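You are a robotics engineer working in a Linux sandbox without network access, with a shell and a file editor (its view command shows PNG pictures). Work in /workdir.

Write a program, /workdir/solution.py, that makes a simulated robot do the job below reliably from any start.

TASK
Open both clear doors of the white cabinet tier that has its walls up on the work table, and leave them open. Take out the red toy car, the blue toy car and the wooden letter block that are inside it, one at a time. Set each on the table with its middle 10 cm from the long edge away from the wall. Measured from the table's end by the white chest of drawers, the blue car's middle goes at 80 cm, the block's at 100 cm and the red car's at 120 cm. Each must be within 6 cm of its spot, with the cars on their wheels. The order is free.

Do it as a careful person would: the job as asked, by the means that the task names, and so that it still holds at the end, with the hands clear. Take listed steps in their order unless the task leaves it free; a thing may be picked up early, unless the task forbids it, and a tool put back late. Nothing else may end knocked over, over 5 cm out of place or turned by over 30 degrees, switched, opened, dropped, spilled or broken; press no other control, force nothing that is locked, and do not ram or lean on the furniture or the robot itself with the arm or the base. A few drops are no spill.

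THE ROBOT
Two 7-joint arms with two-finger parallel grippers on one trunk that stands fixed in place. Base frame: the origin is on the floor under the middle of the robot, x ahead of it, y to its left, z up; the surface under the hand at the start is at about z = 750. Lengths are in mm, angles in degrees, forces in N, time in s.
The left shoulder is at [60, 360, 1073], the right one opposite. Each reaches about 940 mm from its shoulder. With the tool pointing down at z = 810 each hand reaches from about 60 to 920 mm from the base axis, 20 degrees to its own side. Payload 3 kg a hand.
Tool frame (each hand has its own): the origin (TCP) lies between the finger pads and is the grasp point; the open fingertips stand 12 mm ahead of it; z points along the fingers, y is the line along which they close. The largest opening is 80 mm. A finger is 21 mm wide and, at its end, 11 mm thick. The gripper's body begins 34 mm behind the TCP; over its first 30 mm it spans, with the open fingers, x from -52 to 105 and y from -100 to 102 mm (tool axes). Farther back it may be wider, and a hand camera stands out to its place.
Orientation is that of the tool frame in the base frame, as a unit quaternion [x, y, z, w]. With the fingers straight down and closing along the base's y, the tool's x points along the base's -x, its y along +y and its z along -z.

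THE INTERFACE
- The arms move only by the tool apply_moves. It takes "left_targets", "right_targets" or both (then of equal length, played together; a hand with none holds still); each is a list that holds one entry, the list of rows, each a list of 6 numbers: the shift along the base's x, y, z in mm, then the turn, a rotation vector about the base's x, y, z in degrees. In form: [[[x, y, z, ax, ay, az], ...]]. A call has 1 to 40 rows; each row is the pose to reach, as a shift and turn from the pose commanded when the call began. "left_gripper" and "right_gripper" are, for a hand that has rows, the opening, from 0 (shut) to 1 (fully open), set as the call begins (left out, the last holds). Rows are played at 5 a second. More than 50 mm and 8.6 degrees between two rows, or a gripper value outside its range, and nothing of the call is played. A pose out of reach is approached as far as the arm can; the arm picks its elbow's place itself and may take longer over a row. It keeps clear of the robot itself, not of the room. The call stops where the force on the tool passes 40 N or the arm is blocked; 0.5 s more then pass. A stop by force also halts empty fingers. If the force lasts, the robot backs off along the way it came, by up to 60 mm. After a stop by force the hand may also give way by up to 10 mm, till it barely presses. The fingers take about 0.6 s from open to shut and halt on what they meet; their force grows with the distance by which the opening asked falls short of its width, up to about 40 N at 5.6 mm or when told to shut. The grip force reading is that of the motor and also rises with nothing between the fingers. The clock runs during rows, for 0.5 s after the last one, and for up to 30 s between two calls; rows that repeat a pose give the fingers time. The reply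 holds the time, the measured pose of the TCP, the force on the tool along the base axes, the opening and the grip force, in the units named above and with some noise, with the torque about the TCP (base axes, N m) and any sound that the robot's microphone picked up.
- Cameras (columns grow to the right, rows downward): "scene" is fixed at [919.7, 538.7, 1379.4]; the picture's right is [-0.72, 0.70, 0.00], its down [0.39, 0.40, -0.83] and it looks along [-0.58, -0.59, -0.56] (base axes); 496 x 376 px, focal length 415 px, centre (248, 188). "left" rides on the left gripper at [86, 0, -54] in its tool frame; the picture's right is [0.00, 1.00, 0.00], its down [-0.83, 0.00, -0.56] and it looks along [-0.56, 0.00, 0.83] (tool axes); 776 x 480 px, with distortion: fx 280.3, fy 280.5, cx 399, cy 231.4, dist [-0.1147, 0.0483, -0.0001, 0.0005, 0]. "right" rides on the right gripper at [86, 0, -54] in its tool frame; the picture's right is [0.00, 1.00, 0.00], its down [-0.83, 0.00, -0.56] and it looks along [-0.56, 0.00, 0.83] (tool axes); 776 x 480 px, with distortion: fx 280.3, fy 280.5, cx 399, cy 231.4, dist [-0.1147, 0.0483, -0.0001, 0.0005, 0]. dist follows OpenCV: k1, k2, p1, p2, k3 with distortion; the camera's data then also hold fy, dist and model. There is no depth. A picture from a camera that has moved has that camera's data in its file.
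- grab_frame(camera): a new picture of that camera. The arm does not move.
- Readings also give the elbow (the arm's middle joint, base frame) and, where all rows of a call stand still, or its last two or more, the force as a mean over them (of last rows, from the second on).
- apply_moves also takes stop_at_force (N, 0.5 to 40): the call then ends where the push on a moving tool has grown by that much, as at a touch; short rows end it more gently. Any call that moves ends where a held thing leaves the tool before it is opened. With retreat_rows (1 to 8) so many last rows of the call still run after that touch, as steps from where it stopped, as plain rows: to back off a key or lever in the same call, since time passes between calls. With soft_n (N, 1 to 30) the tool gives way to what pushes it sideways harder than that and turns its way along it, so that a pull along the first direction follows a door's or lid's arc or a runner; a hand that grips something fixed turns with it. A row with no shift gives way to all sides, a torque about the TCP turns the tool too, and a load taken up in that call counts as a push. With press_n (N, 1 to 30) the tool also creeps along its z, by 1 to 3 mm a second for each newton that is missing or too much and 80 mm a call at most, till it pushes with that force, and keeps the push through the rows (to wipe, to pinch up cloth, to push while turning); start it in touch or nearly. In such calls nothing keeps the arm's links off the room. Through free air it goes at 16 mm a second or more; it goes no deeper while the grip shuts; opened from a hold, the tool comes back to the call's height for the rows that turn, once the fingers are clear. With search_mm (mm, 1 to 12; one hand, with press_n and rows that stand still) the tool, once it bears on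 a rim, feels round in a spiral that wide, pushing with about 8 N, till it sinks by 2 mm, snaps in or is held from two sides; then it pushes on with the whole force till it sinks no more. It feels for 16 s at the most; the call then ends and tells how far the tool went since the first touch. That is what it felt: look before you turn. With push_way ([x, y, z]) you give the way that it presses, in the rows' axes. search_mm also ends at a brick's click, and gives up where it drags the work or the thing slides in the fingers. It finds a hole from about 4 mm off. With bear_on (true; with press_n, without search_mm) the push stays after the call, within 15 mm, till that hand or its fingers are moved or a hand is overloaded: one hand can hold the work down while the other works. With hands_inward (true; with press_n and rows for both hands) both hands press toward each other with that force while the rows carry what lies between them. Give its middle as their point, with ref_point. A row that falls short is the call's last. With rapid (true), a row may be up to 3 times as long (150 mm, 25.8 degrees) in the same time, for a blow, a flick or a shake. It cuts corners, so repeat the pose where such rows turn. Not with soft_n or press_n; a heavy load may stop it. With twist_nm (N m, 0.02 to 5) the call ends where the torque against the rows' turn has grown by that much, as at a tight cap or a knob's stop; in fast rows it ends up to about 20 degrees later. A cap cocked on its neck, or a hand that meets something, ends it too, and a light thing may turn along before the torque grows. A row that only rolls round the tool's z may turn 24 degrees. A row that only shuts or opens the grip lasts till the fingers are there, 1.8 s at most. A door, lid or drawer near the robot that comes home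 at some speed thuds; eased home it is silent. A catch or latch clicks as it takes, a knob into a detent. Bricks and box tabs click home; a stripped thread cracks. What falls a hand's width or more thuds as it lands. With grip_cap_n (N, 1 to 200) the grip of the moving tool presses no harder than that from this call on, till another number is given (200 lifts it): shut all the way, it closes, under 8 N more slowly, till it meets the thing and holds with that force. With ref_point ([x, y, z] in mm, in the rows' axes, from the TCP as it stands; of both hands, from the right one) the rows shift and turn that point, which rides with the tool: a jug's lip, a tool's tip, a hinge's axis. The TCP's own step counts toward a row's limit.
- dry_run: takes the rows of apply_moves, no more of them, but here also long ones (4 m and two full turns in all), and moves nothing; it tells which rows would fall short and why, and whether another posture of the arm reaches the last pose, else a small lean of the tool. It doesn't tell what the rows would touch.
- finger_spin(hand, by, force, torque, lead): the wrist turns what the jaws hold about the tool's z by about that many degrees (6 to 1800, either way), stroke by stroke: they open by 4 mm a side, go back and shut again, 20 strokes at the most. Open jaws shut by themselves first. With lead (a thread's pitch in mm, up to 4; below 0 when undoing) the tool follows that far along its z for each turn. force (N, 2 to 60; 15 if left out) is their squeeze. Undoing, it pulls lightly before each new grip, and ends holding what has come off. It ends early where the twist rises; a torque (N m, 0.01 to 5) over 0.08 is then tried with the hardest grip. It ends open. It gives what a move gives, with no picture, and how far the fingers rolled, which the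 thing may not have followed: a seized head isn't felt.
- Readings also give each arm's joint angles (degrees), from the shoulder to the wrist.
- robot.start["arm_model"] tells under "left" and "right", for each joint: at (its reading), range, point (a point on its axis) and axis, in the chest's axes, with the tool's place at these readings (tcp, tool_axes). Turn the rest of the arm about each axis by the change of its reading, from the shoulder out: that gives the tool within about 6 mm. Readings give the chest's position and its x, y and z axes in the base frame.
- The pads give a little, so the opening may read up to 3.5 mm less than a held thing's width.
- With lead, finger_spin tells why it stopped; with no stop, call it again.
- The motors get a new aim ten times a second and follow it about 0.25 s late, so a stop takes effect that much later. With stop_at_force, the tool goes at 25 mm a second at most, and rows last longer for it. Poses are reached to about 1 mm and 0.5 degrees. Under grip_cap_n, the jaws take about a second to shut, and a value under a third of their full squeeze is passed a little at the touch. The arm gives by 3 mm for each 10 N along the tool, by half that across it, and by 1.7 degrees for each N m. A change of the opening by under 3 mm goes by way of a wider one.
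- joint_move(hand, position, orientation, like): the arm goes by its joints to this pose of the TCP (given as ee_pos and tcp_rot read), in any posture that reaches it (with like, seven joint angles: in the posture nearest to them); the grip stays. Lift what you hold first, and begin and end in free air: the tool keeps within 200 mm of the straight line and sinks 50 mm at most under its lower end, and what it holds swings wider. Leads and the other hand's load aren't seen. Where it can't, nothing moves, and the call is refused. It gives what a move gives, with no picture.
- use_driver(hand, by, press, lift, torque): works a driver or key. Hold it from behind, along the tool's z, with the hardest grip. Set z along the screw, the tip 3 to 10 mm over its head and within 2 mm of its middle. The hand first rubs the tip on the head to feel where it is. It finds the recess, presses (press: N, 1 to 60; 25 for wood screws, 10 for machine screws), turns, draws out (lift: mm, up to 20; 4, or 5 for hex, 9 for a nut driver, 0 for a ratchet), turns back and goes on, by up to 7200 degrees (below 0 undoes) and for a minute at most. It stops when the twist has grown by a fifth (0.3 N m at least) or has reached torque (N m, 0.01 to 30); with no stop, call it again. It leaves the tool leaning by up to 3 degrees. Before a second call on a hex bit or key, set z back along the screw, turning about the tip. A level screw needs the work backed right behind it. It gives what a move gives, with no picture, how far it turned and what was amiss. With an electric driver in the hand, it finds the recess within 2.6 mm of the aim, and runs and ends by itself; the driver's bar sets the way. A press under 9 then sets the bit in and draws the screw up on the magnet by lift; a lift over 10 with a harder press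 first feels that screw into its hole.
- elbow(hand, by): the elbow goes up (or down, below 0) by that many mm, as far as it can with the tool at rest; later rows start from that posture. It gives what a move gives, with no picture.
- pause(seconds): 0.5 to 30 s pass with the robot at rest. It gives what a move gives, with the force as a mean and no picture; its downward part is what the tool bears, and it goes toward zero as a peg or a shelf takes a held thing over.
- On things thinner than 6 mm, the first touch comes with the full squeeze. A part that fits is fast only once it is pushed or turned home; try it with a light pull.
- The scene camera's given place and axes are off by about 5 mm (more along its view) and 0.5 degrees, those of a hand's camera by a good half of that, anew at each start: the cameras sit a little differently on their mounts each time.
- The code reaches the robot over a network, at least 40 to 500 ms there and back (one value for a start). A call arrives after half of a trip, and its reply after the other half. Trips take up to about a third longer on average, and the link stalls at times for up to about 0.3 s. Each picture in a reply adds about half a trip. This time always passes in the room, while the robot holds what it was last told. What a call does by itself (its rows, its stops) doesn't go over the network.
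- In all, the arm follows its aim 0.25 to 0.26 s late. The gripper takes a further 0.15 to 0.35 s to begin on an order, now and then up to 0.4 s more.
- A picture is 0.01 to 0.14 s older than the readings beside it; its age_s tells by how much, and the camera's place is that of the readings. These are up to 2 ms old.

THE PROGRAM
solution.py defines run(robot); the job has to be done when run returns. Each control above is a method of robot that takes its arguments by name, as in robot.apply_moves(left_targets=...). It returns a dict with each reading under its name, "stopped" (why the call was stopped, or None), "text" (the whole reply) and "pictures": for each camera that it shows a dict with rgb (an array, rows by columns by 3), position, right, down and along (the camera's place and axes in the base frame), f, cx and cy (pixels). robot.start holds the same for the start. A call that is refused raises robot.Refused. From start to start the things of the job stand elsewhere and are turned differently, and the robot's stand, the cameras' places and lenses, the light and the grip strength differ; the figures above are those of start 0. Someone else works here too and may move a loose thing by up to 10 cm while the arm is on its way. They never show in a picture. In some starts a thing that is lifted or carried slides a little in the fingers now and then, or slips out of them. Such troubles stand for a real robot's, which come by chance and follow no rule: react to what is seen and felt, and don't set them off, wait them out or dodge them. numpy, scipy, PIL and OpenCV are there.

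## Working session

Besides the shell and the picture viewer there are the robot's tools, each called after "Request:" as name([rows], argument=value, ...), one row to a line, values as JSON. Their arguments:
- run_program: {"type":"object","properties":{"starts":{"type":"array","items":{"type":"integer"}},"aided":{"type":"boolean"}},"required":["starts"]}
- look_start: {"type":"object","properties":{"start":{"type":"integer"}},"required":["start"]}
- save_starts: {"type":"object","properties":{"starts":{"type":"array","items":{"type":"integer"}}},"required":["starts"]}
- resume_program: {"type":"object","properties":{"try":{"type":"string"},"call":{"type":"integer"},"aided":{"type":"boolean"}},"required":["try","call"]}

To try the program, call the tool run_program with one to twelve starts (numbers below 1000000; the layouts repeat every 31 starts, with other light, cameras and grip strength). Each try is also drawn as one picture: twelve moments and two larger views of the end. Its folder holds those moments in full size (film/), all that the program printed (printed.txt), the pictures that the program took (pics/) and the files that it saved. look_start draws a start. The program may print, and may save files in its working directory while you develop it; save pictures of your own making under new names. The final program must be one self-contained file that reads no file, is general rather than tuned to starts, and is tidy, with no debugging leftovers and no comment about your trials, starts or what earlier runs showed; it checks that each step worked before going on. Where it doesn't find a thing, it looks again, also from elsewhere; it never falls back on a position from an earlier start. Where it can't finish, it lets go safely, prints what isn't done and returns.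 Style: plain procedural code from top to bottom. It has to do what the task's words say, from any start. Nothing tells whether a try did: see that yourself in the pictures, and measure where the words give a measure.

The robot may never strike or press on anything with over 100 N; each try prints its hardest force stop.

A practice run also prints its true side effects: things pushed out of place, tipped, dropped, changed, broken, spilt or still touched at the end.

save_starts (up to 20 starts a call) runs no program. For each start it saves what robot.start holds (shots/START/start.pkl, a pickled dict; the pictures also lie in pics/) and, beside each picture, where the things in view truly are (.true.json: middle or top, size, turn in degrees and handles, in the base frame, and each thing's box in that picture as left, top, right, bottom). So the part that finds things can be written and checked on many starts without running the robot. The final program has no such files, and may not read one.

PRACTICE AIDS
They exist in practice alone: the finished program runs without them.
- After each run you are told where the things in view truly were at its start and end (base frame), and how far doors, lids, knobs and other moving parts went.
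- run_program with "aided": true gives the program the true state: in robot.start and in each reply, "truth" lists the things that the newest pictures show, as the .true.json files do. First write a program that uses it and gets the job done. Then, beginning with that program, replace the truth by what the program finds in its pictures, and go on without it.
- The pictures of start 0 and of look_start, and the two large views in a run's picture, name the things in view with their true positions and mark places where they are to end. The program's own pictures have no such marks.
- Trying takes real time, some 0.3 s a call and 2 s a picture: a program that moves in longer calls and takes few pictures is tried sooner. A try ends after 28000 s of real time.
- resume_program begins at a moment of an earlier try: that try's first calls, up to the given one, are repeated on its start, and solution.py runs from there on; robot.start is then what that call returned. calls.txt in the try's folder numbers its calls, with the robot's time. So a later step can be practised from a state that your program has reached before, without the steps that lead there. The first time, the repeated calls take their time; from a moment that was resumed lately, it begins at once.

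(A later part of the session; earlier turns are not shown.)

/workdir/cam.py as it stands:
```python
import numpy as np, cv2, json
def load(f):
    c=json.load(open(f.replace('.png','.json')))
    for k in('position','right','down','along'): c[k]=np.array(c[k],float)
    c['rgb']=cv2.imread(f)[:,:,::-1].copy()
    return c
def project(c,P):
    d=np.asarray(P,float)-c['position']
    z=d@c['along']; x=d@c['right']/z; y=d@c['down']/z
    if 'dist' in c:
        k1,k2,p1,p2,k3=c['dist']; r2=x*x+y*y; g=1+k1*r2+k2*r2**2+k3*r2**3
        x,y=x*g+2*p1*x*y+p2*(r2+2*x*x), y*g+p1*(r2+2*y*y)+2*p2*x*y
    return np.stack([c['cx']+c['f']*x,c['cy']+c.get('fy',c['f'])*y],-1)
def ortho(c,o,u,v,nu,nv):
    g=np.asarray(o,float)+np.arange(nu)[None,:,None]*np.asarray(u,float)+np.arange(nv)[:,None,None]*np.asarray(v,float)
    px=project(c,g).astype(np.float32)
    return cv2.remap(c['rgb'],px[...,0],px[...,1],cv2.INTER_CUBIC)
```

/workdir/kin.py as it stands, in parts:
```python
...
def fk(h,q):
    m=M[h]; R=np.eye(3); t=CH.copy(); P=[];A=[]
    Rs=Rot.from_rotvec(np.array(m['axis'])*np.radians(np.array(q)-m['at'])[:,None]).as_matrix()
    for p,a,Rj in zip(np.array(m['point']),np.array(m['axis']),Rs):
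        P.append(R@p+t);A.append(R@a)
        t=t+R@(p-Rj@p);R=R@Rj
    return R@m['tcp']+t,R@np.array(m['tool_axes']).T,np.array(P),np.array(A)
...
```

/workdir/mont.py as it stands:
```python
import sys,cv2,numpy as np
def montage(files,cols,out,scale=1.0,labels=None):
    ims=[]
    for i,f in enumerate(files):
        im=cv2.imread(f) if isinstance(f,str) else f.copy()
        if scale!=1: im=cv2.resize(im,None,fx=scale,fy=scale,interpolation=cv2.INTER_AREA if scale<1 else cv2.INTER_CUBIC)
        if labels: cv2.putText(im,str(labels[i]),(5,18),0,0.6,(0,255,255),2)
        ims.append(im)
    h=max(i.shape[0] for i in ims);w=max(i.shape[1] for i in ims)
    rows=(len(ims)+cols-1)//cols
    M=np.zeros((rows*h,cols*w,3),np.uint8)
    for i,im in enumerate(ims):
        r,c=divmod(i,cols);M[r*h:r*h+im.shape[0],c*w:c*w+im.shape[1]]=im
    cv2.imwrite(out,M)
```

Request:
run_program(starts=[0], aided=true)

```text
start 0: the program ran to its end; ended at 208 s after 90 calls; force stops 0; side effects: none; picture: runs/006_start0/film.png
truly, at the start (base frame, mm): base tier left door middle [559.0, 109.0, 871.0], turned to 0.0 degrees (shut 0.0, open 150.0); base tier right door middle [559.0, -109.0, 871.0], turned to 0.0 degrees (shut 0.0, open 150.0); toy car middle [740.0, 110.0, 794.0], turned -90.0 degrees; work table front strip top [305.0, 0.0, 750.0], turned -90.0 degrees; toy car middle [740.0, -110.0, 794.0], turned -90.0 degrees; letter block middle [710.0, 0.0, 781.0], turned -90.0 degrees; base tier right snap bead middle [760.0, -233.0, 967.0], slid to 0.0 (shut 0.0, open 4.0); base tier right side panel middle [760.0, -235.0, 872.0], turned to 90.0 degrees (shut 0.0, open 90.0); base tier left snap bead middle [760.0, 233.0, 967.0],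 slid to 0.0 (shut 0.0, open 4.0); base tier front snap bead middle [561.0, 0.0, 967.0], slid to 0.0 (shut 0.0, open 4.0); base tier left side panel middle [760.0, 235.0, 872.0], turned to 90.0 degrees (shut 0.0, open 90.0); base tier door frame middle [559.0, 0.0, 846.0], turned to 90.0 degrees (shut 0.0, open 90.0); next tier right door middle [587.0, 461.0, 768.0], turned to -0.0 degrees (shut 0.0, open 150.0); next tier right side panel middle [685.0, 428.0, 779.0], turned to -0.0 degrees (shut 0.0, open 90.0); rubber mallet middle [515.0, -470.0, 779.0], turned -86.0 degrees; next tier door frame middle [562.0, 570.0, 768.0], turned to -0.0 degrees (shut 0.0, open 90.0)
truly, at the end (base frame, mm): base tier left door middle [487.0, 288.0, 871.0], turned to 136.2 degrees (shut 0.0, open 150.0); base tier right door middle [485.0, -286.0, 871.0], turned to 134.8 degrees (shut 0.0, open 150.0); toy car middle [280.0, 197.0, 781.0], turned -90.0 degrees; work table front strip top [305.0, 0.0, 750.0], turned -90.0 degrees; toy car middle [279.0, -200.0, 781.0], turned -90.0 degrees; letter block middle [779.0, 0.0, 781.0], turned -90.0 degrees; base tier front snap bead middle [561.0, 0.0, 967.0], slid to 0.0 (shut 0.0, open 4.0); rubber mallet middle [515.0, -470.0, 779.0], turned -86.0 degrees; base tier door frame middle [559.0, 0.0, 846.0], turned to 90.0 degrees (shut 0.0, open 90.0)
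truly, parts that move: base tier left door turns from 0 (shut) to 150 (open) degrees: 0 at the start, 0 to 136.2 on the way, 136.2 at the end; base tier right door turns from 0 (shut) to 150 (open) degrees: 0 at the start, 0 to 134.8 on the way, 134.8 at the end; base tier right snap bead slides from 0 (shut) to 4 (open) mm: 0 at the start, 0 to 0 on the way, 0 at the end; base tier right side panel turns from 0 (shut) to 90 (open) degrees: 90 at the start, 90 to 90 on the way, 90 at the end; base tier left snap bead slides from 0 (shut) to 4 (open) mm: 0 at the start, 0 to 0 on the way, 0 at the end; base tier front snap bead slides from 0 (shut) to 4 (open) mm: 0 at the start, 0 to 0 on the way, 0 at the end; base tier left side panel turns from 0 (shut) to 90 (open) degrees: 90 at the start, 90 to 90 on the way, 90 at the end; base tier door frame turns from 0 (shut) to 90 (open) degrees: 90 at the start, 89.9 to 90 on the way, 90 at the end
4 J [-138, -68, 120, 28, 59, 110, 19] ['right hand out of reach, approached as far as the arm can: row 2 (row 2: the arm is stretched; short by 5.0 mm and 1.0 degrees)']
   SEE block [710.0, 0.0, 781.0] -90.0 0
GO right [710.   0. 843.] -> [707.1, -2.9, 844.1] F [0.8, -0.1, -0.1] w 80.2 0.1 stop None t 178.6 J [-128, -76, 120, 49, 62, 92, 10] []
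GO right [710.   0. 783.] -> [710.7, 4.2, 784.2] F [0.3, 0.0, -0.2] w 80.2 0.0 stop None t 182.1 J [-132, -83, 122, 41, 64, 90, 13] []
   SEE block [710.0, 0.0, 781.0] -90.0 0
GO right [711.   4. 784.] -> [710.7, 4.3, 784.2] F [0.1, 0.2, -0.1] w 35.2 39.7 stop None t 185.1 J [-132, -83, 122, 41, 64, 90, 13] []
GO right [ 709.    0. 1030.] -> [710.3, -3.7, 995.3] F [-0.4, -0.5, 0.6] w 0.0 30.6 stop stopped in row 7 (right hand): the held thing left the tool; the commanded pose is now the measured one t 187.3 J [-138, -70, 119, 29, 60, 108, 18] ['right hand out of reach, approached as far as the arm can: row 7 (row 7: the arm is stretched; short by 27.0 mm and 0.0 degrees)', 'stopped in row 7 (right hand): the held thing left the tool; the commanded pose is now the measured one']
   SEE block [779.0, 0.0, 781.0] -90.0 90
GO right [ 280.    0. 1030.] -> [277.7, 3.5, 1030.8] F [0.9, 0.2, -0.4] w 0.0 30.4 stop None t 191.1 J [-30, -55, 70, 134, 55, 93, 13] []
GO right [280.   0. 798.] -> [280.3, -1.8, 795.3] F [-0.4, 0.1, 0.2] w 0.0 31.0 stop None t 193.1 J [-48, -55, 108, 139, 77, 68, 3] []
GO right [280.   0. 753.] -> [281.8, -0.8, 764.3] F [0.6, -0.1, 0.7] w 0.0 30.9 stop stopped in row 13 (right hand): the force on the tool changed by as much as was asked; the commanded pose now lies on the row's line, as far along as the tool got t 196.6 J [-52, -57, 114, 137, 82, 66, 1] ["stopped in row 13 (right hand): the force on the tool changed by as much as was asked; the commanded pose now lies on the row's line, as far along as the tool got"]
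GO right [282.  -1. 764.] -> [282.1, -0.7, 764.6] F [0.4, 0.4, 0.7] w 79.7 1.1 stop None t 198.9 J [-52, -57, 114, 137, 81, 66, 1] []
GO right [280.   0. 950.] -> [278.1, 0.9, 949.4] F [0.1, -0.2, -0.1] w 79.7 0.1 stop None t 200.9 J [-31, -49, 81, 140, 59, 79, 12] []
   SEE block [779.0, 0.0, 781.0] -90.0 90
GO right [ 400. -420. 1100.] -> [400.2, -416.1, 1100.5] F [0.0, -0.3, 0.2] w 79.7 0.1 stop None t 204.9 J [-45, -44, 30, 149, 22, 73, -29] []
GO left [ 280.   50. 1100.] -> [282.3, 52.0, 1098.8] F [0.1, -0.3, 0.2] w 80.0 0.0 stop None t 207.8 J [-38, -70, 58, 132, 54, 113, 2] []
```

```bash
cd /workdir; d=$(ls -d runs/* | tail -1); ls $d; cut -c1-220 $d/printed.txt
```

```text
calls.txt
film
film.png
log.pkl
pics
printed.txt
solution.py
GO left [ 539.  249. 1100.] -> [537.2, 246.5, 1101.9] F [-0.4, 0.0, -0.3] w 80.0 0.1 stop None t 1.1 J [7, -11, 6, 127, 1, 64, 12] []
GO right [ 619. -290. 1100.] -> [618.0, -291.1, 1101.1] F [0.1, -0.7, -0.3] w 79.8 0.0 stop None t 2.3 J [5, 1, 2, 113, 0, 66, 7] []
GO right [ 380. -600. 1100.] -> [379.8, -598.5, 1097.2] F [0.0, -0.1, 0.3] w 79.8 0.1 stop None t 5.5 J [-24, -31, -9, 147, -14, 59, 60] []
GO right [ 400. -420. 1100.] -> [400.1, -422.4, 1101.1] F [-0.2, 0.2, -0.5] w 79.8 0.0 stop None t 8.9 J [6, -39, -14, 149, -9, 70, -2] []
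GO left [ 430.   40. 1080.] -> [432.3, 41.8, 1077.9] F [0.6, 0.5, 0.3] w 80.0 0.1 stop None t 11.0 J [18, -11, 22, 129, 5, 61, 37] []
GO left [ 519.    0. 1030.] -> [520.1, -1.0, 1031.1] F [0.4, -0.1, -0.9] w 80.0 0.0 stop None t 13.0 J [17, 9, 22, 114, -4, 58, 41] []
GO left [ 554.  140. 1067.] -> [552.4, 140.6, 1066.3] F [-0.1, 0.4, -0.1] w 80.0 0.0 stop None t 16.9 J [-1, 30, 24, 81, 7, 113, -64] []
GO left [554. 140. 964.] -> [555.1, 141.2, 964.5] F [-0.1, -0.4, -0.4] w 80.0 0.0 stop None t 19.1 J [0, 35, 23, 88, 4, 101, -66] []
GO left [513. 140. 964.] -> [521.5, 139.9, 964.2] F [-0.2, -0.2, 0.8] w 80.0 0.1 stop stopped in row 13 (left hand): the force on the tool changed by as much as was asked; the commanded pose now lies on the row's line, a
GO left [ 554.  140. 1047.] -> [555.0, 139.7, 1045.7] F [0.1, 0.4, -0.5] w 80.0 0.1 stop None t 24.1 J [0, 30, 24, 83, 6, 110, -64] []
GO left [ 510.   71. 1000.] -> [510.5, 70.6, 1001.1] F [1.0, -0.1, -0.1] w 44.2 0.0 stop None t 29.6 J [10, 3, 23, 126, -1, 51, 104] []
GO left [510.  71. 945.] -> [509.6, 70.6, 945.8] F [-0.4, 0.3, -0.8] w 44.2 0.0 stop None t 33.0 J [11, 8, 22, 129, -4, 43, 106] []
GO left [510.  71. 946.] -> [509.6, 70.7, 945.9] F [-0.2, 0.4, -0.3] w 4.2 9.2 stop None t 38.2 J [11, 8, 22, 129, -4, 43, 106] []
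GO left [510.  71. 946.] -> [509.6, 70.7, 945.9] F [0.1, 0.4, 0.1] w 16.5 0.0 stop None t 39.8 J [11, 8, 22, 129, -4, 43, 106] []
GO left [453. 319. 945.] -> [453.0, 320.6, 943.4] F [-0.3, 0.3, 0.1] w 16.5 0.0 stop None t 45.6 J [11, -14, -6, 156, -2, 39, -38] []
GO left [453. 321. 943.] -> [452.8, 320.6, 943.4] F [-0.3, -0.5, 0.1] w 4.1 13.2 stop None t 49.0 J [11, -14, -6, 156, -2, 39, -38] []
GO left [453. 321. 943.] -> [452.8, 320.6, 943.4] F [0.4, -0.8, 0.6] w 48.0 0.1 stop None t 51.1 J [11, -14, -6, 156, -2, 39, -38] []
GO left [ 400.  420. 1100.] -> [399.3, 421.4, 1099.4] F [0.1, -0.2, 0.1] w 79.9 0.1 stop None t 53.7 J [-5, -38, -5, 150, -3, 68, -7] []
GO right [ 554. -140. 1067.] -> [553.4, -142.1, 1064.2] F [0.1, -0.7, 0.0] w 79.8 0.1 stop None t 57.5 J [25, 28, -10, 80, 17, 115, -74] []
GO right [ 554. -140.  964.] -> [553.3, -139.9, 966.1] F [-0.1, 0.3, -0.2] w 79.8 0.1 stop None t 59.7 J [27, 33, -10, 88, 17, 104, -77] []
GO right [ 513. -140.  964.] -> [520.2, -137.5, 965.2] F [0.0, 1.0, 0.8] w 79.8 0.1 stop stopped in row 14 (right hand): the force on the tool changed by as much as was asked; the commanded pose now lies on the row's lin
GO right [ 554. -140. 1047.] -> [554.9, -138.8, 1047.3] F [-0.5, -0.5, -1.2] w 79.8 0.1 stop None t 64.9 J [25, 29, -9, 81, 17, 113, -74] []
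GO right [ 510.  -71. 1000.] -> [510.2, -73.8, 999.6] F [-0.1, -0.1, 0.3] w 44.0 0.1 stop None t 70.5 J [40, 2, -8, 127, 0, 50, 104] []
GO right [510. -71. 945.] -> [510.4, -70.6, 956.3] F [0.2, -0.3, 0.4] w 44.0 0.0 stop stopped in row 2 (right hand): the force on the tool changed by as much as was asked; the commanded pose now lies on the row's line, a
GO right [510. -71. 956.] -> [510.4, -71.5, 956.2] F [0.5, 0.9, 0.3] w 4.1 8.9 stop None t 78.6 J [40, 6, -7, 129, 1, 45, 103] []
GO right [510. -72. 956.] -> [511.2, -70.8, 956.0] F [-0.3, 0.0, 0.0] w 16.0 0.1 stop None t 80.4 J [40, 7, -7, 129, 1, 45, 103] []
GO right [ 453. -319.  945.] -> [450.8, -319.3, 942.9] F [0.2, -0.5, 1.3] w 16.0 0.0 stop None t 86.2 J [38, -17, -34, 156, -14, 40, -29] []
GO right [ 451. -319.  943.] -> [451.3, -319.8, 942.9] F [1.5, -0.4, -0.2] w 4.3 9.5 stop None t 90.1 J [37, -17, -33, 156, -14, 40, -29] []
GO right [ 451. -320.  943.] -> [451.3, -319.8, 942.9] F [0.1, 0.1, -0.4] w 47.8 0.1 stop None t 92.3 J [37, -17, -33, 156, -14, 40, -29] []
GO right [ 400. -420. 1100.] -> [400.7, -422.3, 1101.3] F [0.1, -1.1, -0.4] w 79.9 0.0 stop None t 94.9 J [18, -42, -25, 149, -16, 71, 5] []
GO left [ 669.   60. 1060.] -> [668.9, 62.9, 1060.8] F [0.3, 0.1, -0.1] w 79.9 0.1 stop None t 98.8 J [13, 24, 15, 88, -7, 69, 30] []
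   SEE red [740.0, 110.0, 794.0] -90.0 0
GO left [740. 110. 896.] -> [739.7, 110.6, 894.8] F [-0.2, -1.0, -0.3] w 79.9 0.0 stop None t 103.6 J [3, 45, 22, 82, -18, 57, -60] []
   SEE red [740.0, 110.0, 794.0] -90.0 0
GO left [740. 110. 856.] -> [740.9, 109.0, 854.6] F [0.6, 0.9, 0.1] w 79.9 0.0 stop None t 105.2 J [4, 48, 21, 82, -20, 54, -60] []
GO left [740. 110. 796.] -> [737.6, 109.7, 797.8] F [-0.9, 0.0, 0.1] w 79.9 0.1 stop None t 108.5 J [5, 53, 20, 82, -21, 49, -59] []
   SEE red [740.0, 110.0, 794.0] -90.0 0
GO left [738. 110. 798.] -> [737.8, 109.7, 798.0] F [0.1, 0.4, -0.2] w 37.8 40.0 stop None t 111.3 J [5, 53, 20, 82, -21, 49, -59] []
GO left [ 709.  110. 1030.] -> [709.5, 107.5, 1030.3] F [-0.2, 0.8, -0.2] w 37.8 40.4 stop None t 113.6 J [2, 31, 25, 84, -14, 68, -61] []
   SEE red [710.0, 108.0, 1027.0] -90.0 0
GO left [ 280.  200. 1030.] -> [281.6, 202.3, 1029.8] F [0.1, -0.4, -0.9] w 37.8 40.1 stop None t 117.7 J [11, -55, 24, 167, 22, 68, -73] []
GO left [280. 200. 811.] -> [279.3, 202.0, 809.2] F [-0.4, 0.3, -1.0] w 37.8 39.3 stop None t 120.6 J [-35, -37, 98, 170, 84, 37, -108] []
GO left [280. 200. 766.] -> [279.7, 198.3, 787.9] F [-0.4, 0.4, 0.2] w 37.8 39.9 stop stopped in row 10 (left hand): the force on the tool changed by as much as was asked; the commanded pose now lies on the row's line, a
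GO left [280. 198. 788.] -> [279.7, 197.0, 787.6] F [-0.2, -0.4, 0.3] w 80.0 0.2 stop None t 125.7 J [-44, -38, 108, 167, 91, 36, -112] []
GO left [280. 200. 950.] -> [277.6, 199.9, 949.6] F [-0.3, 0.6, -0.3] w 80.0 0.1 stop None t 127.6 J [-9, -63, 56, 172, 53, 68, -92] []
   SEE red [280.0, 197.0, 781.0] -90.0 0
GO left [ 400.  420. 1100.] -> [402.4, 421.1, 1102.1] F [0.6, -0.5, 0.3] w 80.0 0.0 stop None t 131.8 J [-64, -54, 43, 147, 34, 80, -42] []
GO right [ 669.  -60. 1060.] -> [669.2, -58.7, 1060.4] F [-0.3, -0.4, 0.0] w 79.9 0.1 stop None t 135.4 J [34, 24, -9, 87, 4, 69, 24] []
   SEE blue [740.0, -110.0, 794.0] -90.0 0
GO right [ 740. -110.  896.] -> [740.9, -109.8, 895.0] F [0.0, 0.4, -0.2] w 79.9 0.1 stop None t 140.0 J [19, 42, 1, 82, -1, 55, -69] []
   SEE blue [740.0, -110.0, 794.0] -90.0 0
GO right [ 740. -110.  856.] -> [740.4, -111.6, 854.9] F [0.2, 0.2, 0.7] w 79.9 0.0 stop None t 141.6 J [21, 46, -1, 82, 1, 52, -70] []
GO right [ 740. -110.  796.] -> [740.2, -108.6, 796.9] F [-0.4, -0.7, 0.4] w 79.9 0.1 stop None t 144.9 J [21, 52, 0, 81, 0, 47, -70] []
   SEE blue [740.0, -110.0, 794.0] -90.0 0
GO right [ 740. -109.  797.] -> [740.4, -108.5, 797.1] F [-0.5, -0.6, 0.4] w 37.5 39.7 stop None t 147.7 J [21, 52, 0, 81, 0, 47, -70] []
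GO right [ 709. -110. 1030.] -> [710.9, -110.9, 1032.4] F [0.3, -0.6, -0.9] w 37.5 40.6 stop None t 150.0 J [20, 28, 1, 84, 0, 67, -69] []
   SEE blue [711.0, -112.0, 1030.0] -90.0 0
GO right [ 280. -200. 1030.] -> [278.7, -198.9, 1027.3] F [-0.4, -0.3, -1.4] w 37.5 40.2 stop None t 154.4 J [31, -52, 6, 168, 5, 63, -58] []
GO right [ 280. -200.  811.] -> [278.3, -202.6, 810.4] F [0.0, 0.2, -0.2] w 37.5 40.1 stop None t 156.8 J [-34, -37, 97, 170, 84, 37, -107] []
GO right [ 280. -200.  766.] -> [279.9, -199.9, 784.1] F [0.9, 0.4, -1.0] w 37.5 39.8 stop stopped in row 11 (right hand): the force on the tool changed by as much as was asked; the commanded pose now lies on the row's l
GO right [ 280. -200.  784.] -> [278.5, -200.0, 783.0] F [-1.0, -0.6, 0.2] w 80.2 0.1 stop None t 162.8 J [-45, -38, 110, 167, 92, 36, -114] []
GO right [ 280. -200.  950.] -> [281.7, -198.5, 950.7] F [0.2, 0.2, -0.8] w 80.2 0.1 stop None t 164.7 J [-9, -61, 55, 171, 52, 66, -91] []
   SEE blue [279.0, -200.0, 781.0] -90.0 0
GO right [ 400. -420. 1100.] -> [397.0, -423.3, 1102.1] F [1.0, -0.6, 0.0] w 80.2 0.0 stop None t 169.0 J [-62, -54, 42, 148, 33, 80, -41] []
GO right [ 669.    0. 1060.] -> [670.5, 4.0, 1055.4] F [-0.2, 0.6, 0.3] w 80.2 0.0 stop None t 172.5 J [-106, -54, 107, 74, 51, 86, 7] []
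   SEE block [710.0, 0.0, 781.0] -90.0 0
GO right [710.   0. 883.] -> [707.3, -0.1, 1024.1] F [0.7, -0.1, -0.7] w 80.2 0.1 stop None t 175.4 J [-138, -68, 120, 28, 59, 110, 19] ['right hand out of reach, approached as far as the arm can: row 2 (row 2: the arm i
   SEE block [710.0, 0.0, 781.0] -90.0 0
GO right [710.   0. 843.] -> [707.1, -2.9, 844.1] F [0.8, -0.1, -0.1] w 80.2 0.1 stop None t 178.6 J [-128, -76, 120, 49, 62, 92, 10] []
GO right [710.   0. 783.] -> [710.7, 4.2, 784.2] F [0.3, 0.0, -0.2] w 80.2 0.0 stop None t 182.1 J [-132, -83, 122, 41, 64, 90, 13] []
   SEE block [710.0, 0.0, 781.0] -90.0 0
GO right [711.   4. 784.] -> [710.7, 4.3, 784.2] F [0.1, 0.2, -0.1] w 35.2 39.7 stop None t 185.1 J [-132, -83, 122, 41, 64, 90, 13] []
GO right [ 709.    0. 1030.] -> [710.3, -3.7, 995.3] F [-0.4, -0.5, 0.6] w 0.0 30.6 stop stopped in row 7 (right hand): the held thing left the tool; the commanded pose is now the measured one t 187.3 J [-138, -70, 119, 
   SEE block [779.0, 0.0, 781.0] -90.0 90
GO right [ 280.    0. 1030.] -> [277.7, 3.5, 1030.8] F [0.9, 0.2, -0.4] w 0.0 30.4 stop None t 191.1 J [-30, -55, 70, 134, 55, 93, 13] []
GO right [280.   0. 798.] -> [280.3, -1.8, 795.3] F [-0.4, 0.1, 0.2] w 0.0 31.0 stop None t 193.1 J [-48, -55, 108, 139, 77, 68, 3] []
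GO right [280.   0. 753.] -> [281.8, -0.8, 764.3] F [0.6, -0.1, 0.7] w 0.0 30.9 stop stopped in row 13 (right hand): the force on the tool changed by as much as was asked; the commanded pose now lies on the row's line, a
GO right [282.  -1. 764.] -> [282.1, -0.7, 764.6] F [0.4, 0.4, 0.7] w 79.7 1.1 stop None t 198.9 J [-52, -57, 114, 137, 81, 66, 1] []
GO right [280.   0. 950.] -> [278.1, 0.9, 949.4] F [0.1, -0.2, -0.1] w 79.7 0.1 stop None t 200.9 J [-31, -49, 81, 140, 59, 79, 12] []
   SEE block [779.0, 0.0, 781.0] -90.0 90
GO right [ 400. -420. 1100.] -> [400.2, -416.1, 1100.5] F [0.0, -0.3, 0.2] w 79.7 0.1 stop None t 204.9 J [-45, -44, 30, 149, 22, 73, -29] []
GO left [ 280.   50. 1100.] -> [282.3, 52.0, 1098.8] F [0.1, -0.3, 0.2] w 80.0 0.0 stop None t 207.8 J [-38, -70, 58, 132, 54, 113, 2] []
```

View /workdir/runs/006_start0/film.png

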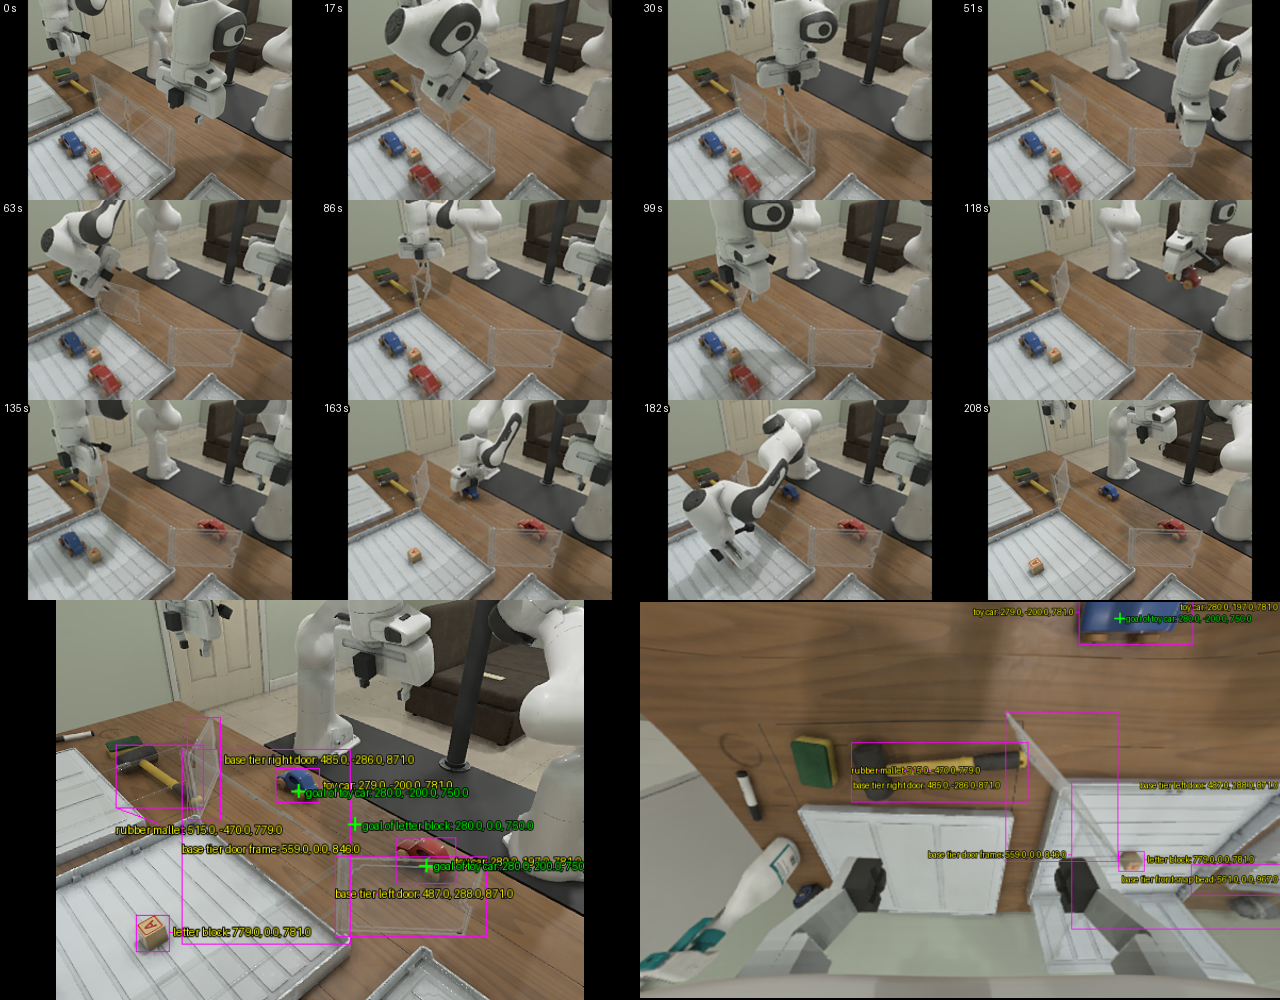

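```bash
cd /workdir; python3 -c "
from mont import *
import pickle
L=pickle.load(open('runs/006_start0/log.pkl','rb'))
L=[p for p in L if p['tag'] in ('table','tier','tier2','over_red','pre_red','at_red','held_red','put_red','pre_block','at_block','held_block','end')]
montage([p['rgb'][:,:,::-1] for p in L],3,'view/a.png',0.8,[p['tag'] for p in L])
"
```

```text
(no output)
```

View /workdir/view/a.png

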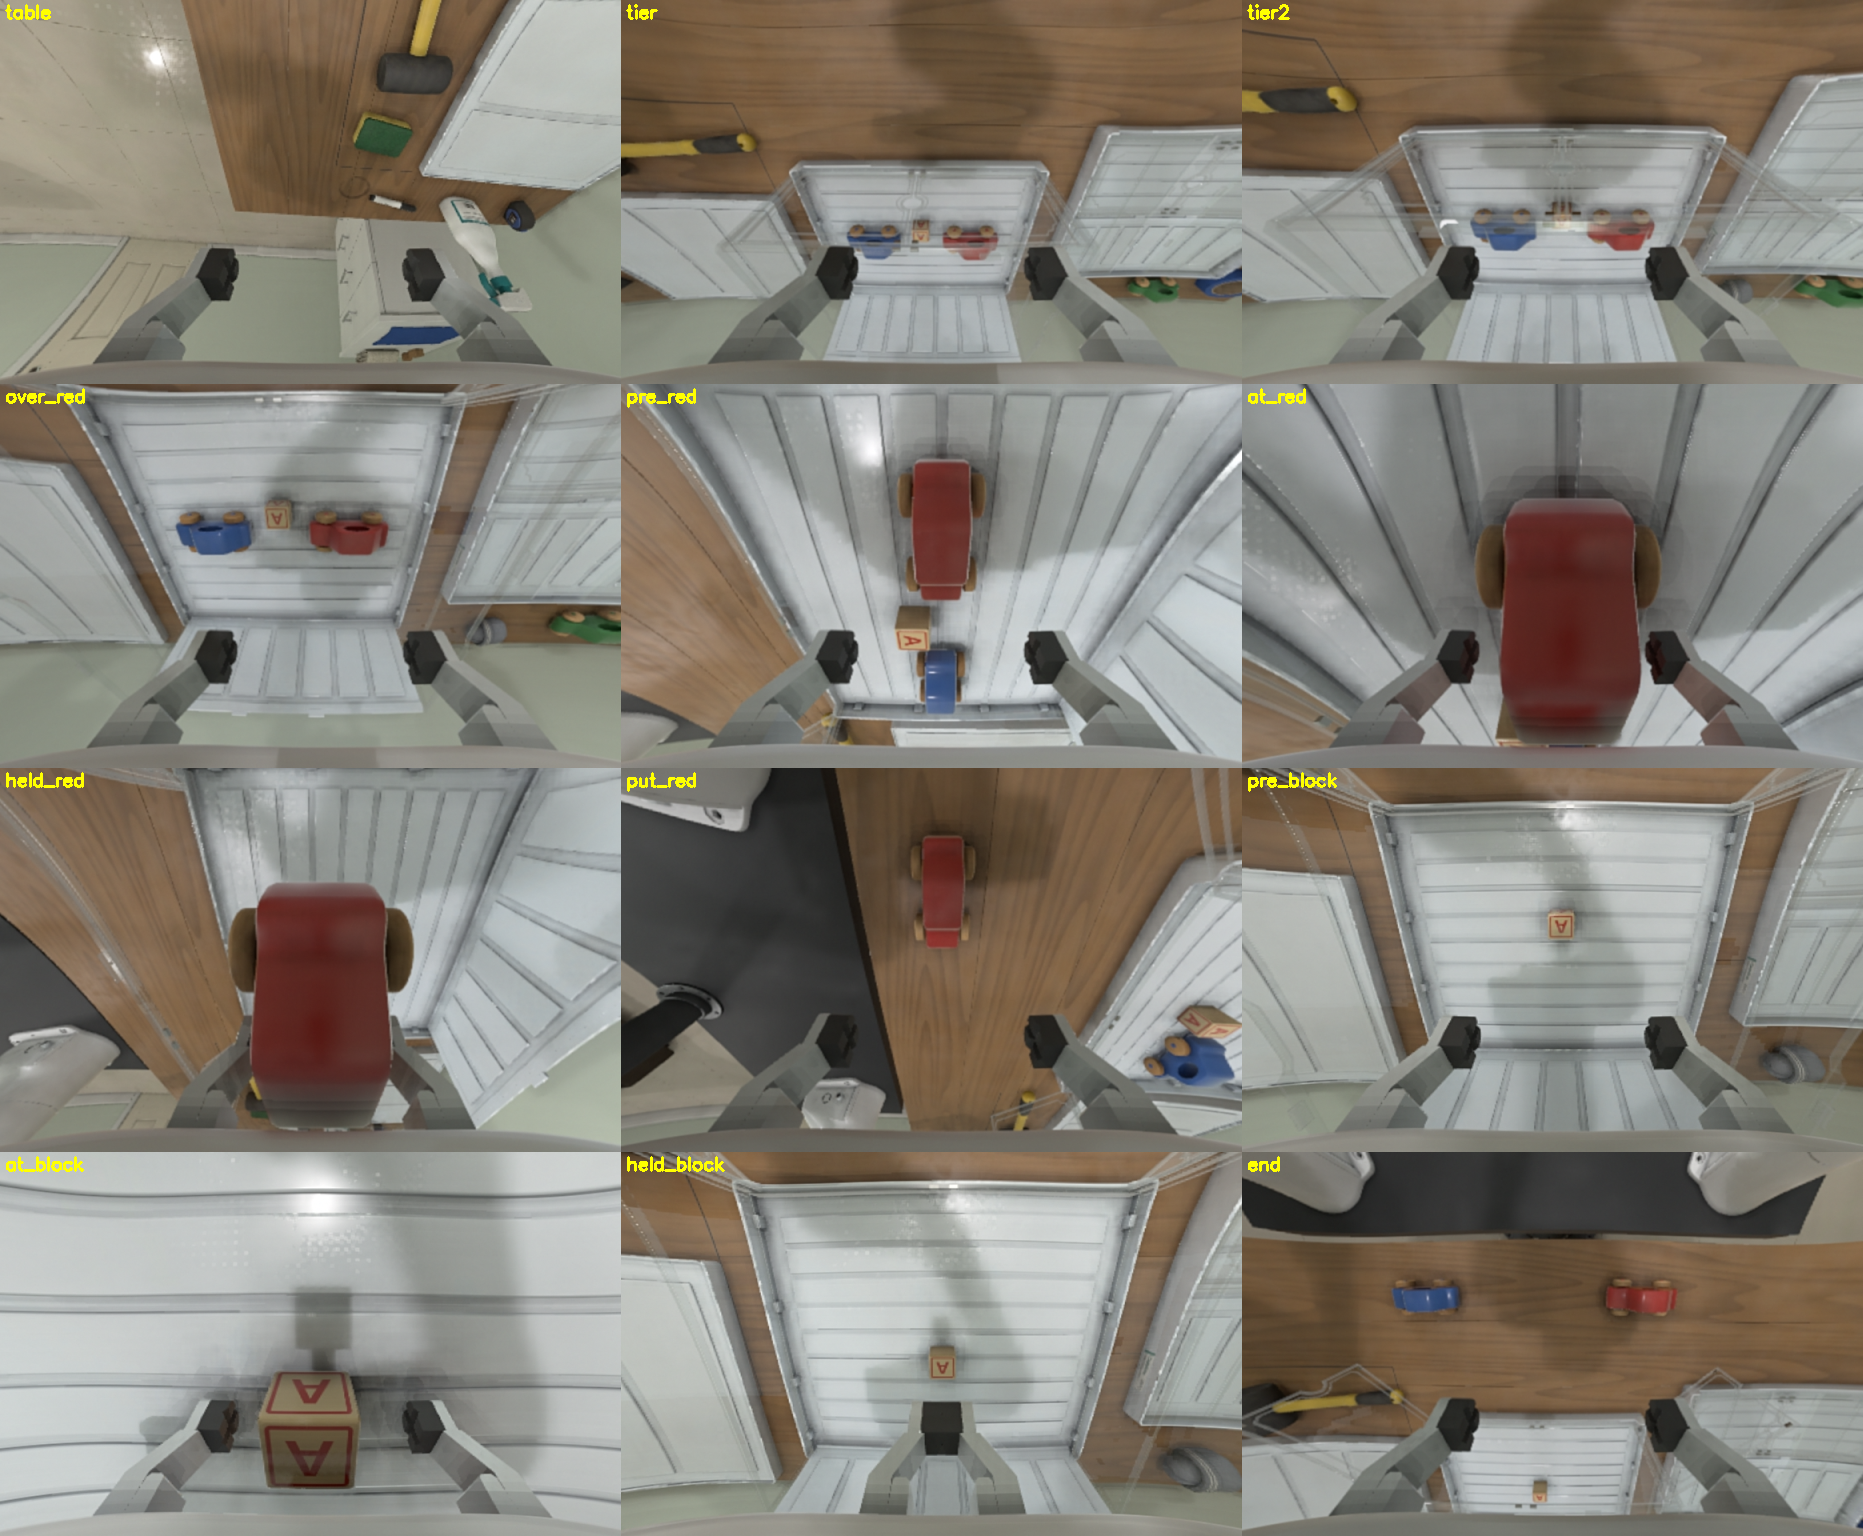

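```bash
cd /workdir; python3 - <<'E'
from cam import *
from mont import *
import pickle
ims=[]
K=6
def grid(im,x0,y0,sx,sy):
    for i in range(0,im.shape[1]//K,10):
        cv2.line(im,(i*K,0),(i*K,im.shape[0]),(0,255,255),1); cv2.putText(im,str(x0+sx*i),(i*K+2,12),0,0.4,(0,0,0),1)
    for i in range(0,im.shape[0]//K,10):
        cv2.line(im,(0,i*K),(im.shape[1],i*K),(0,255,255),1); cv2.putText(im,str(y0+sy*i),(2,i*K+12),0,0.4,(0,0,0),1)
    return im
c=load(f'runs/004_start0/pics/013_left.png')
for x in(721,709):
    ims.append(grid(ortho(c,(x,190,833),(0,-1/K,0),(0,0,-1/K),160*K,90*K)[:,:,::-1].copy(),-80,70,1,-1))
L={p['tag']:p for p in pickle.load(open('runs/006_start0/log.pkl','rb'))}
for z in(825,780):
    ims.append(grid(ortho(L['pre_red'],(780,190,z),(0,-1/K,0),(-1/K,0,0),160*K,90*K)[:,:,::-1].copy(),-80,40,1,-1))
montage(ims,2,'view/a.png')
E
```

```text
(no output)
```

View /workdir/view/a.png

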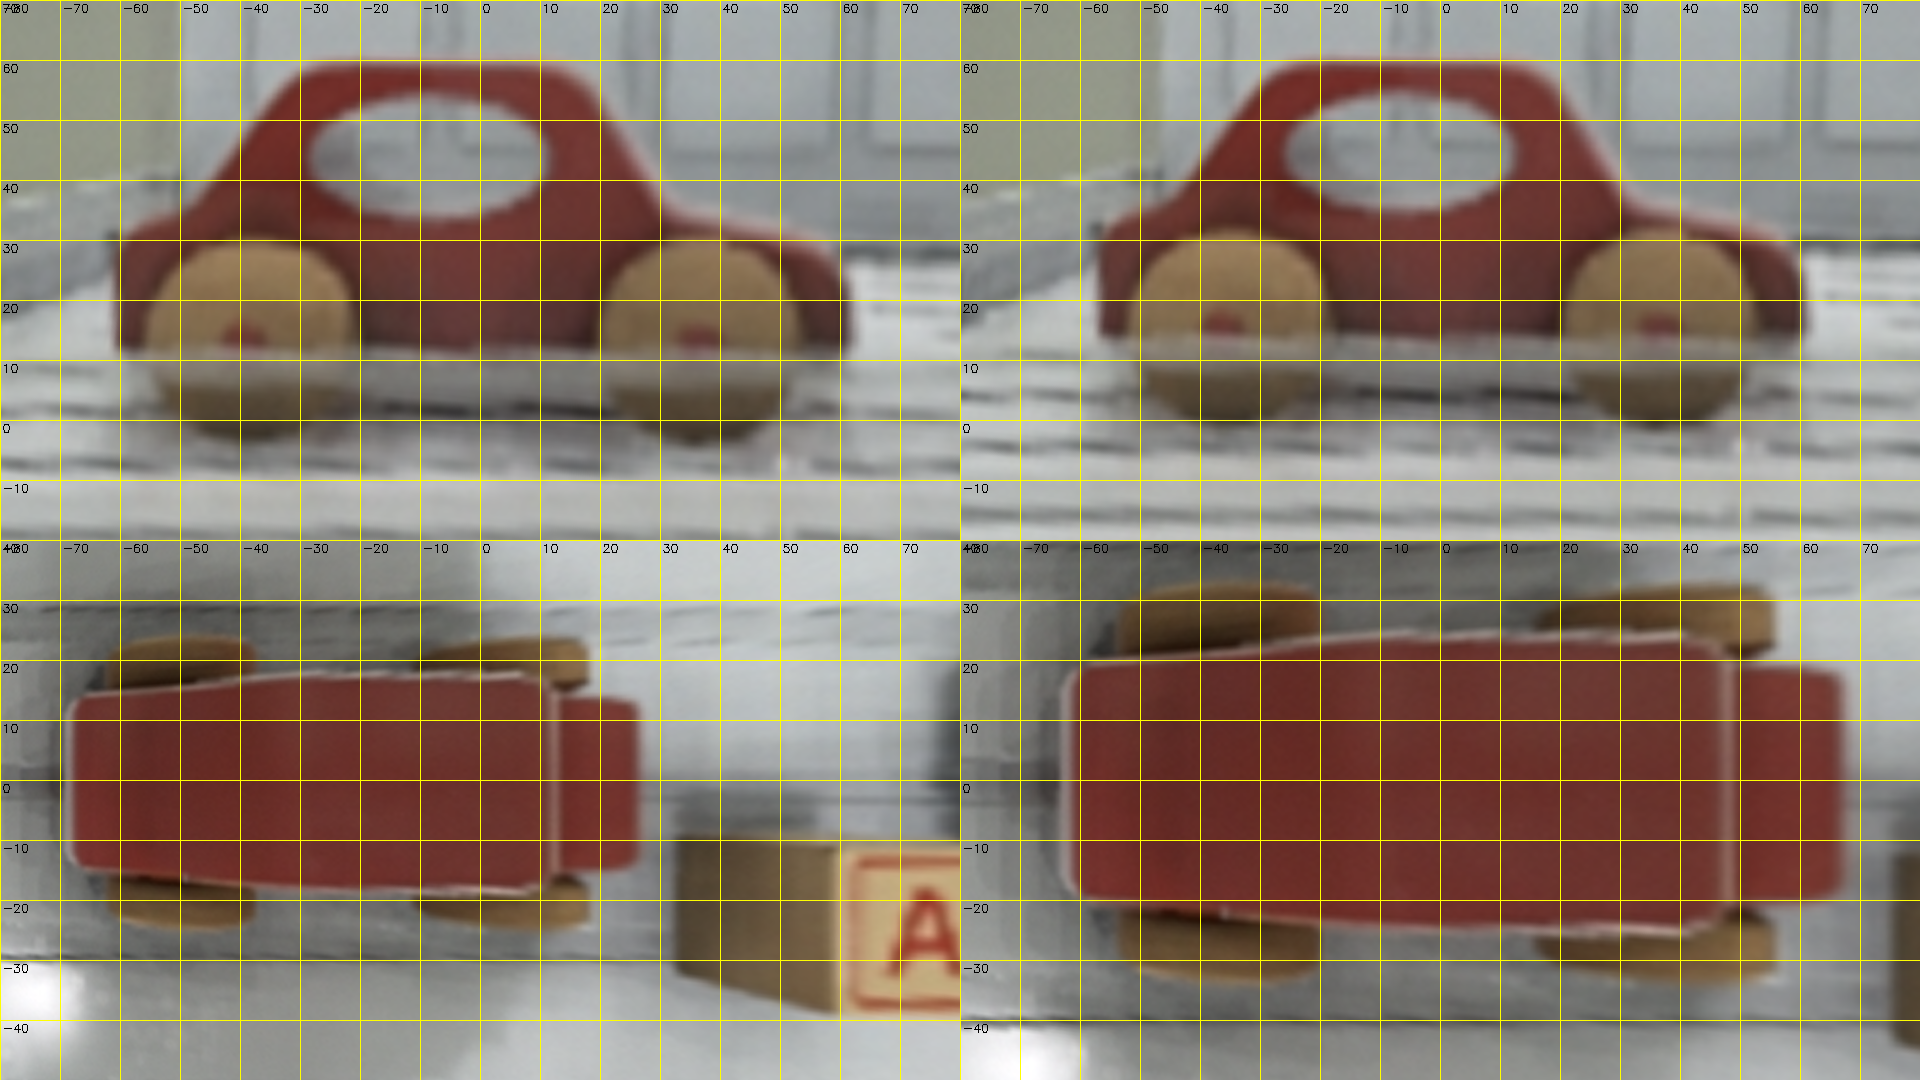

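```bash
cd /workdir; cat > ov.py <<'E'
from kin import *
import kin
from cam import *
from mont import *
def spheres(h,q):
    p,R,P,A=fk(h,q)
    t=[(x,y,z,18) for x in(-13,13) for y in(-85,-43,0,43,85) for z in(-52,-82)]
    t+=[(86,0,-54,21),(55,0,-82,10),(-35,0,-54,20),(0,0,-125,46),(0,55,-130,30),(0,0,-190,47),(0,0,-245,47)]
    t=np.array(t,float)
    S=[np.r_[p+R@a[:3],a[3]] for a in t]
    W=P[5];a6=A[5];f=(P[3]-W);a5=A[4]*np.sign(A[4]@f)
    for side,back,r in[(12,0,46),(-35,0,46),(-78,0,46),(-90,60,35),(-80,120,33),(-45,180,45),(0,230,58),(0,300,58)]:
        S.append(np.r_[W+a6*side+a5*back,r])
    return np.array(S)
ims=[]
for s in [0,2,4,5,9,13]:
    d=pickle.load(open(f'shots/{s}/start.pkl','rb')); c=d['pictures']['scene']
    im=cv2.resize(c['rgb'][:,:,::-1],None,fx=2,fy=2,interpolation=cv2.INTER_CUBIC)
    for h in('left','right'):
        for x in spheres(h,d[h+'_joint angles']):
            px=project(c,x[:3])*2; r=2*c['f']*x[3]/((x[:3]-c['position'])@c['along'])
            cv2.circle(im,(int(px[0]),int(px[1])),int(r),(0,0,255),1,cv2.LINE_AA)
    ims.append(im[:520])
montage(ims,2,'view/a.png')
E
python3 ov.py
```

```text
(no output)
```

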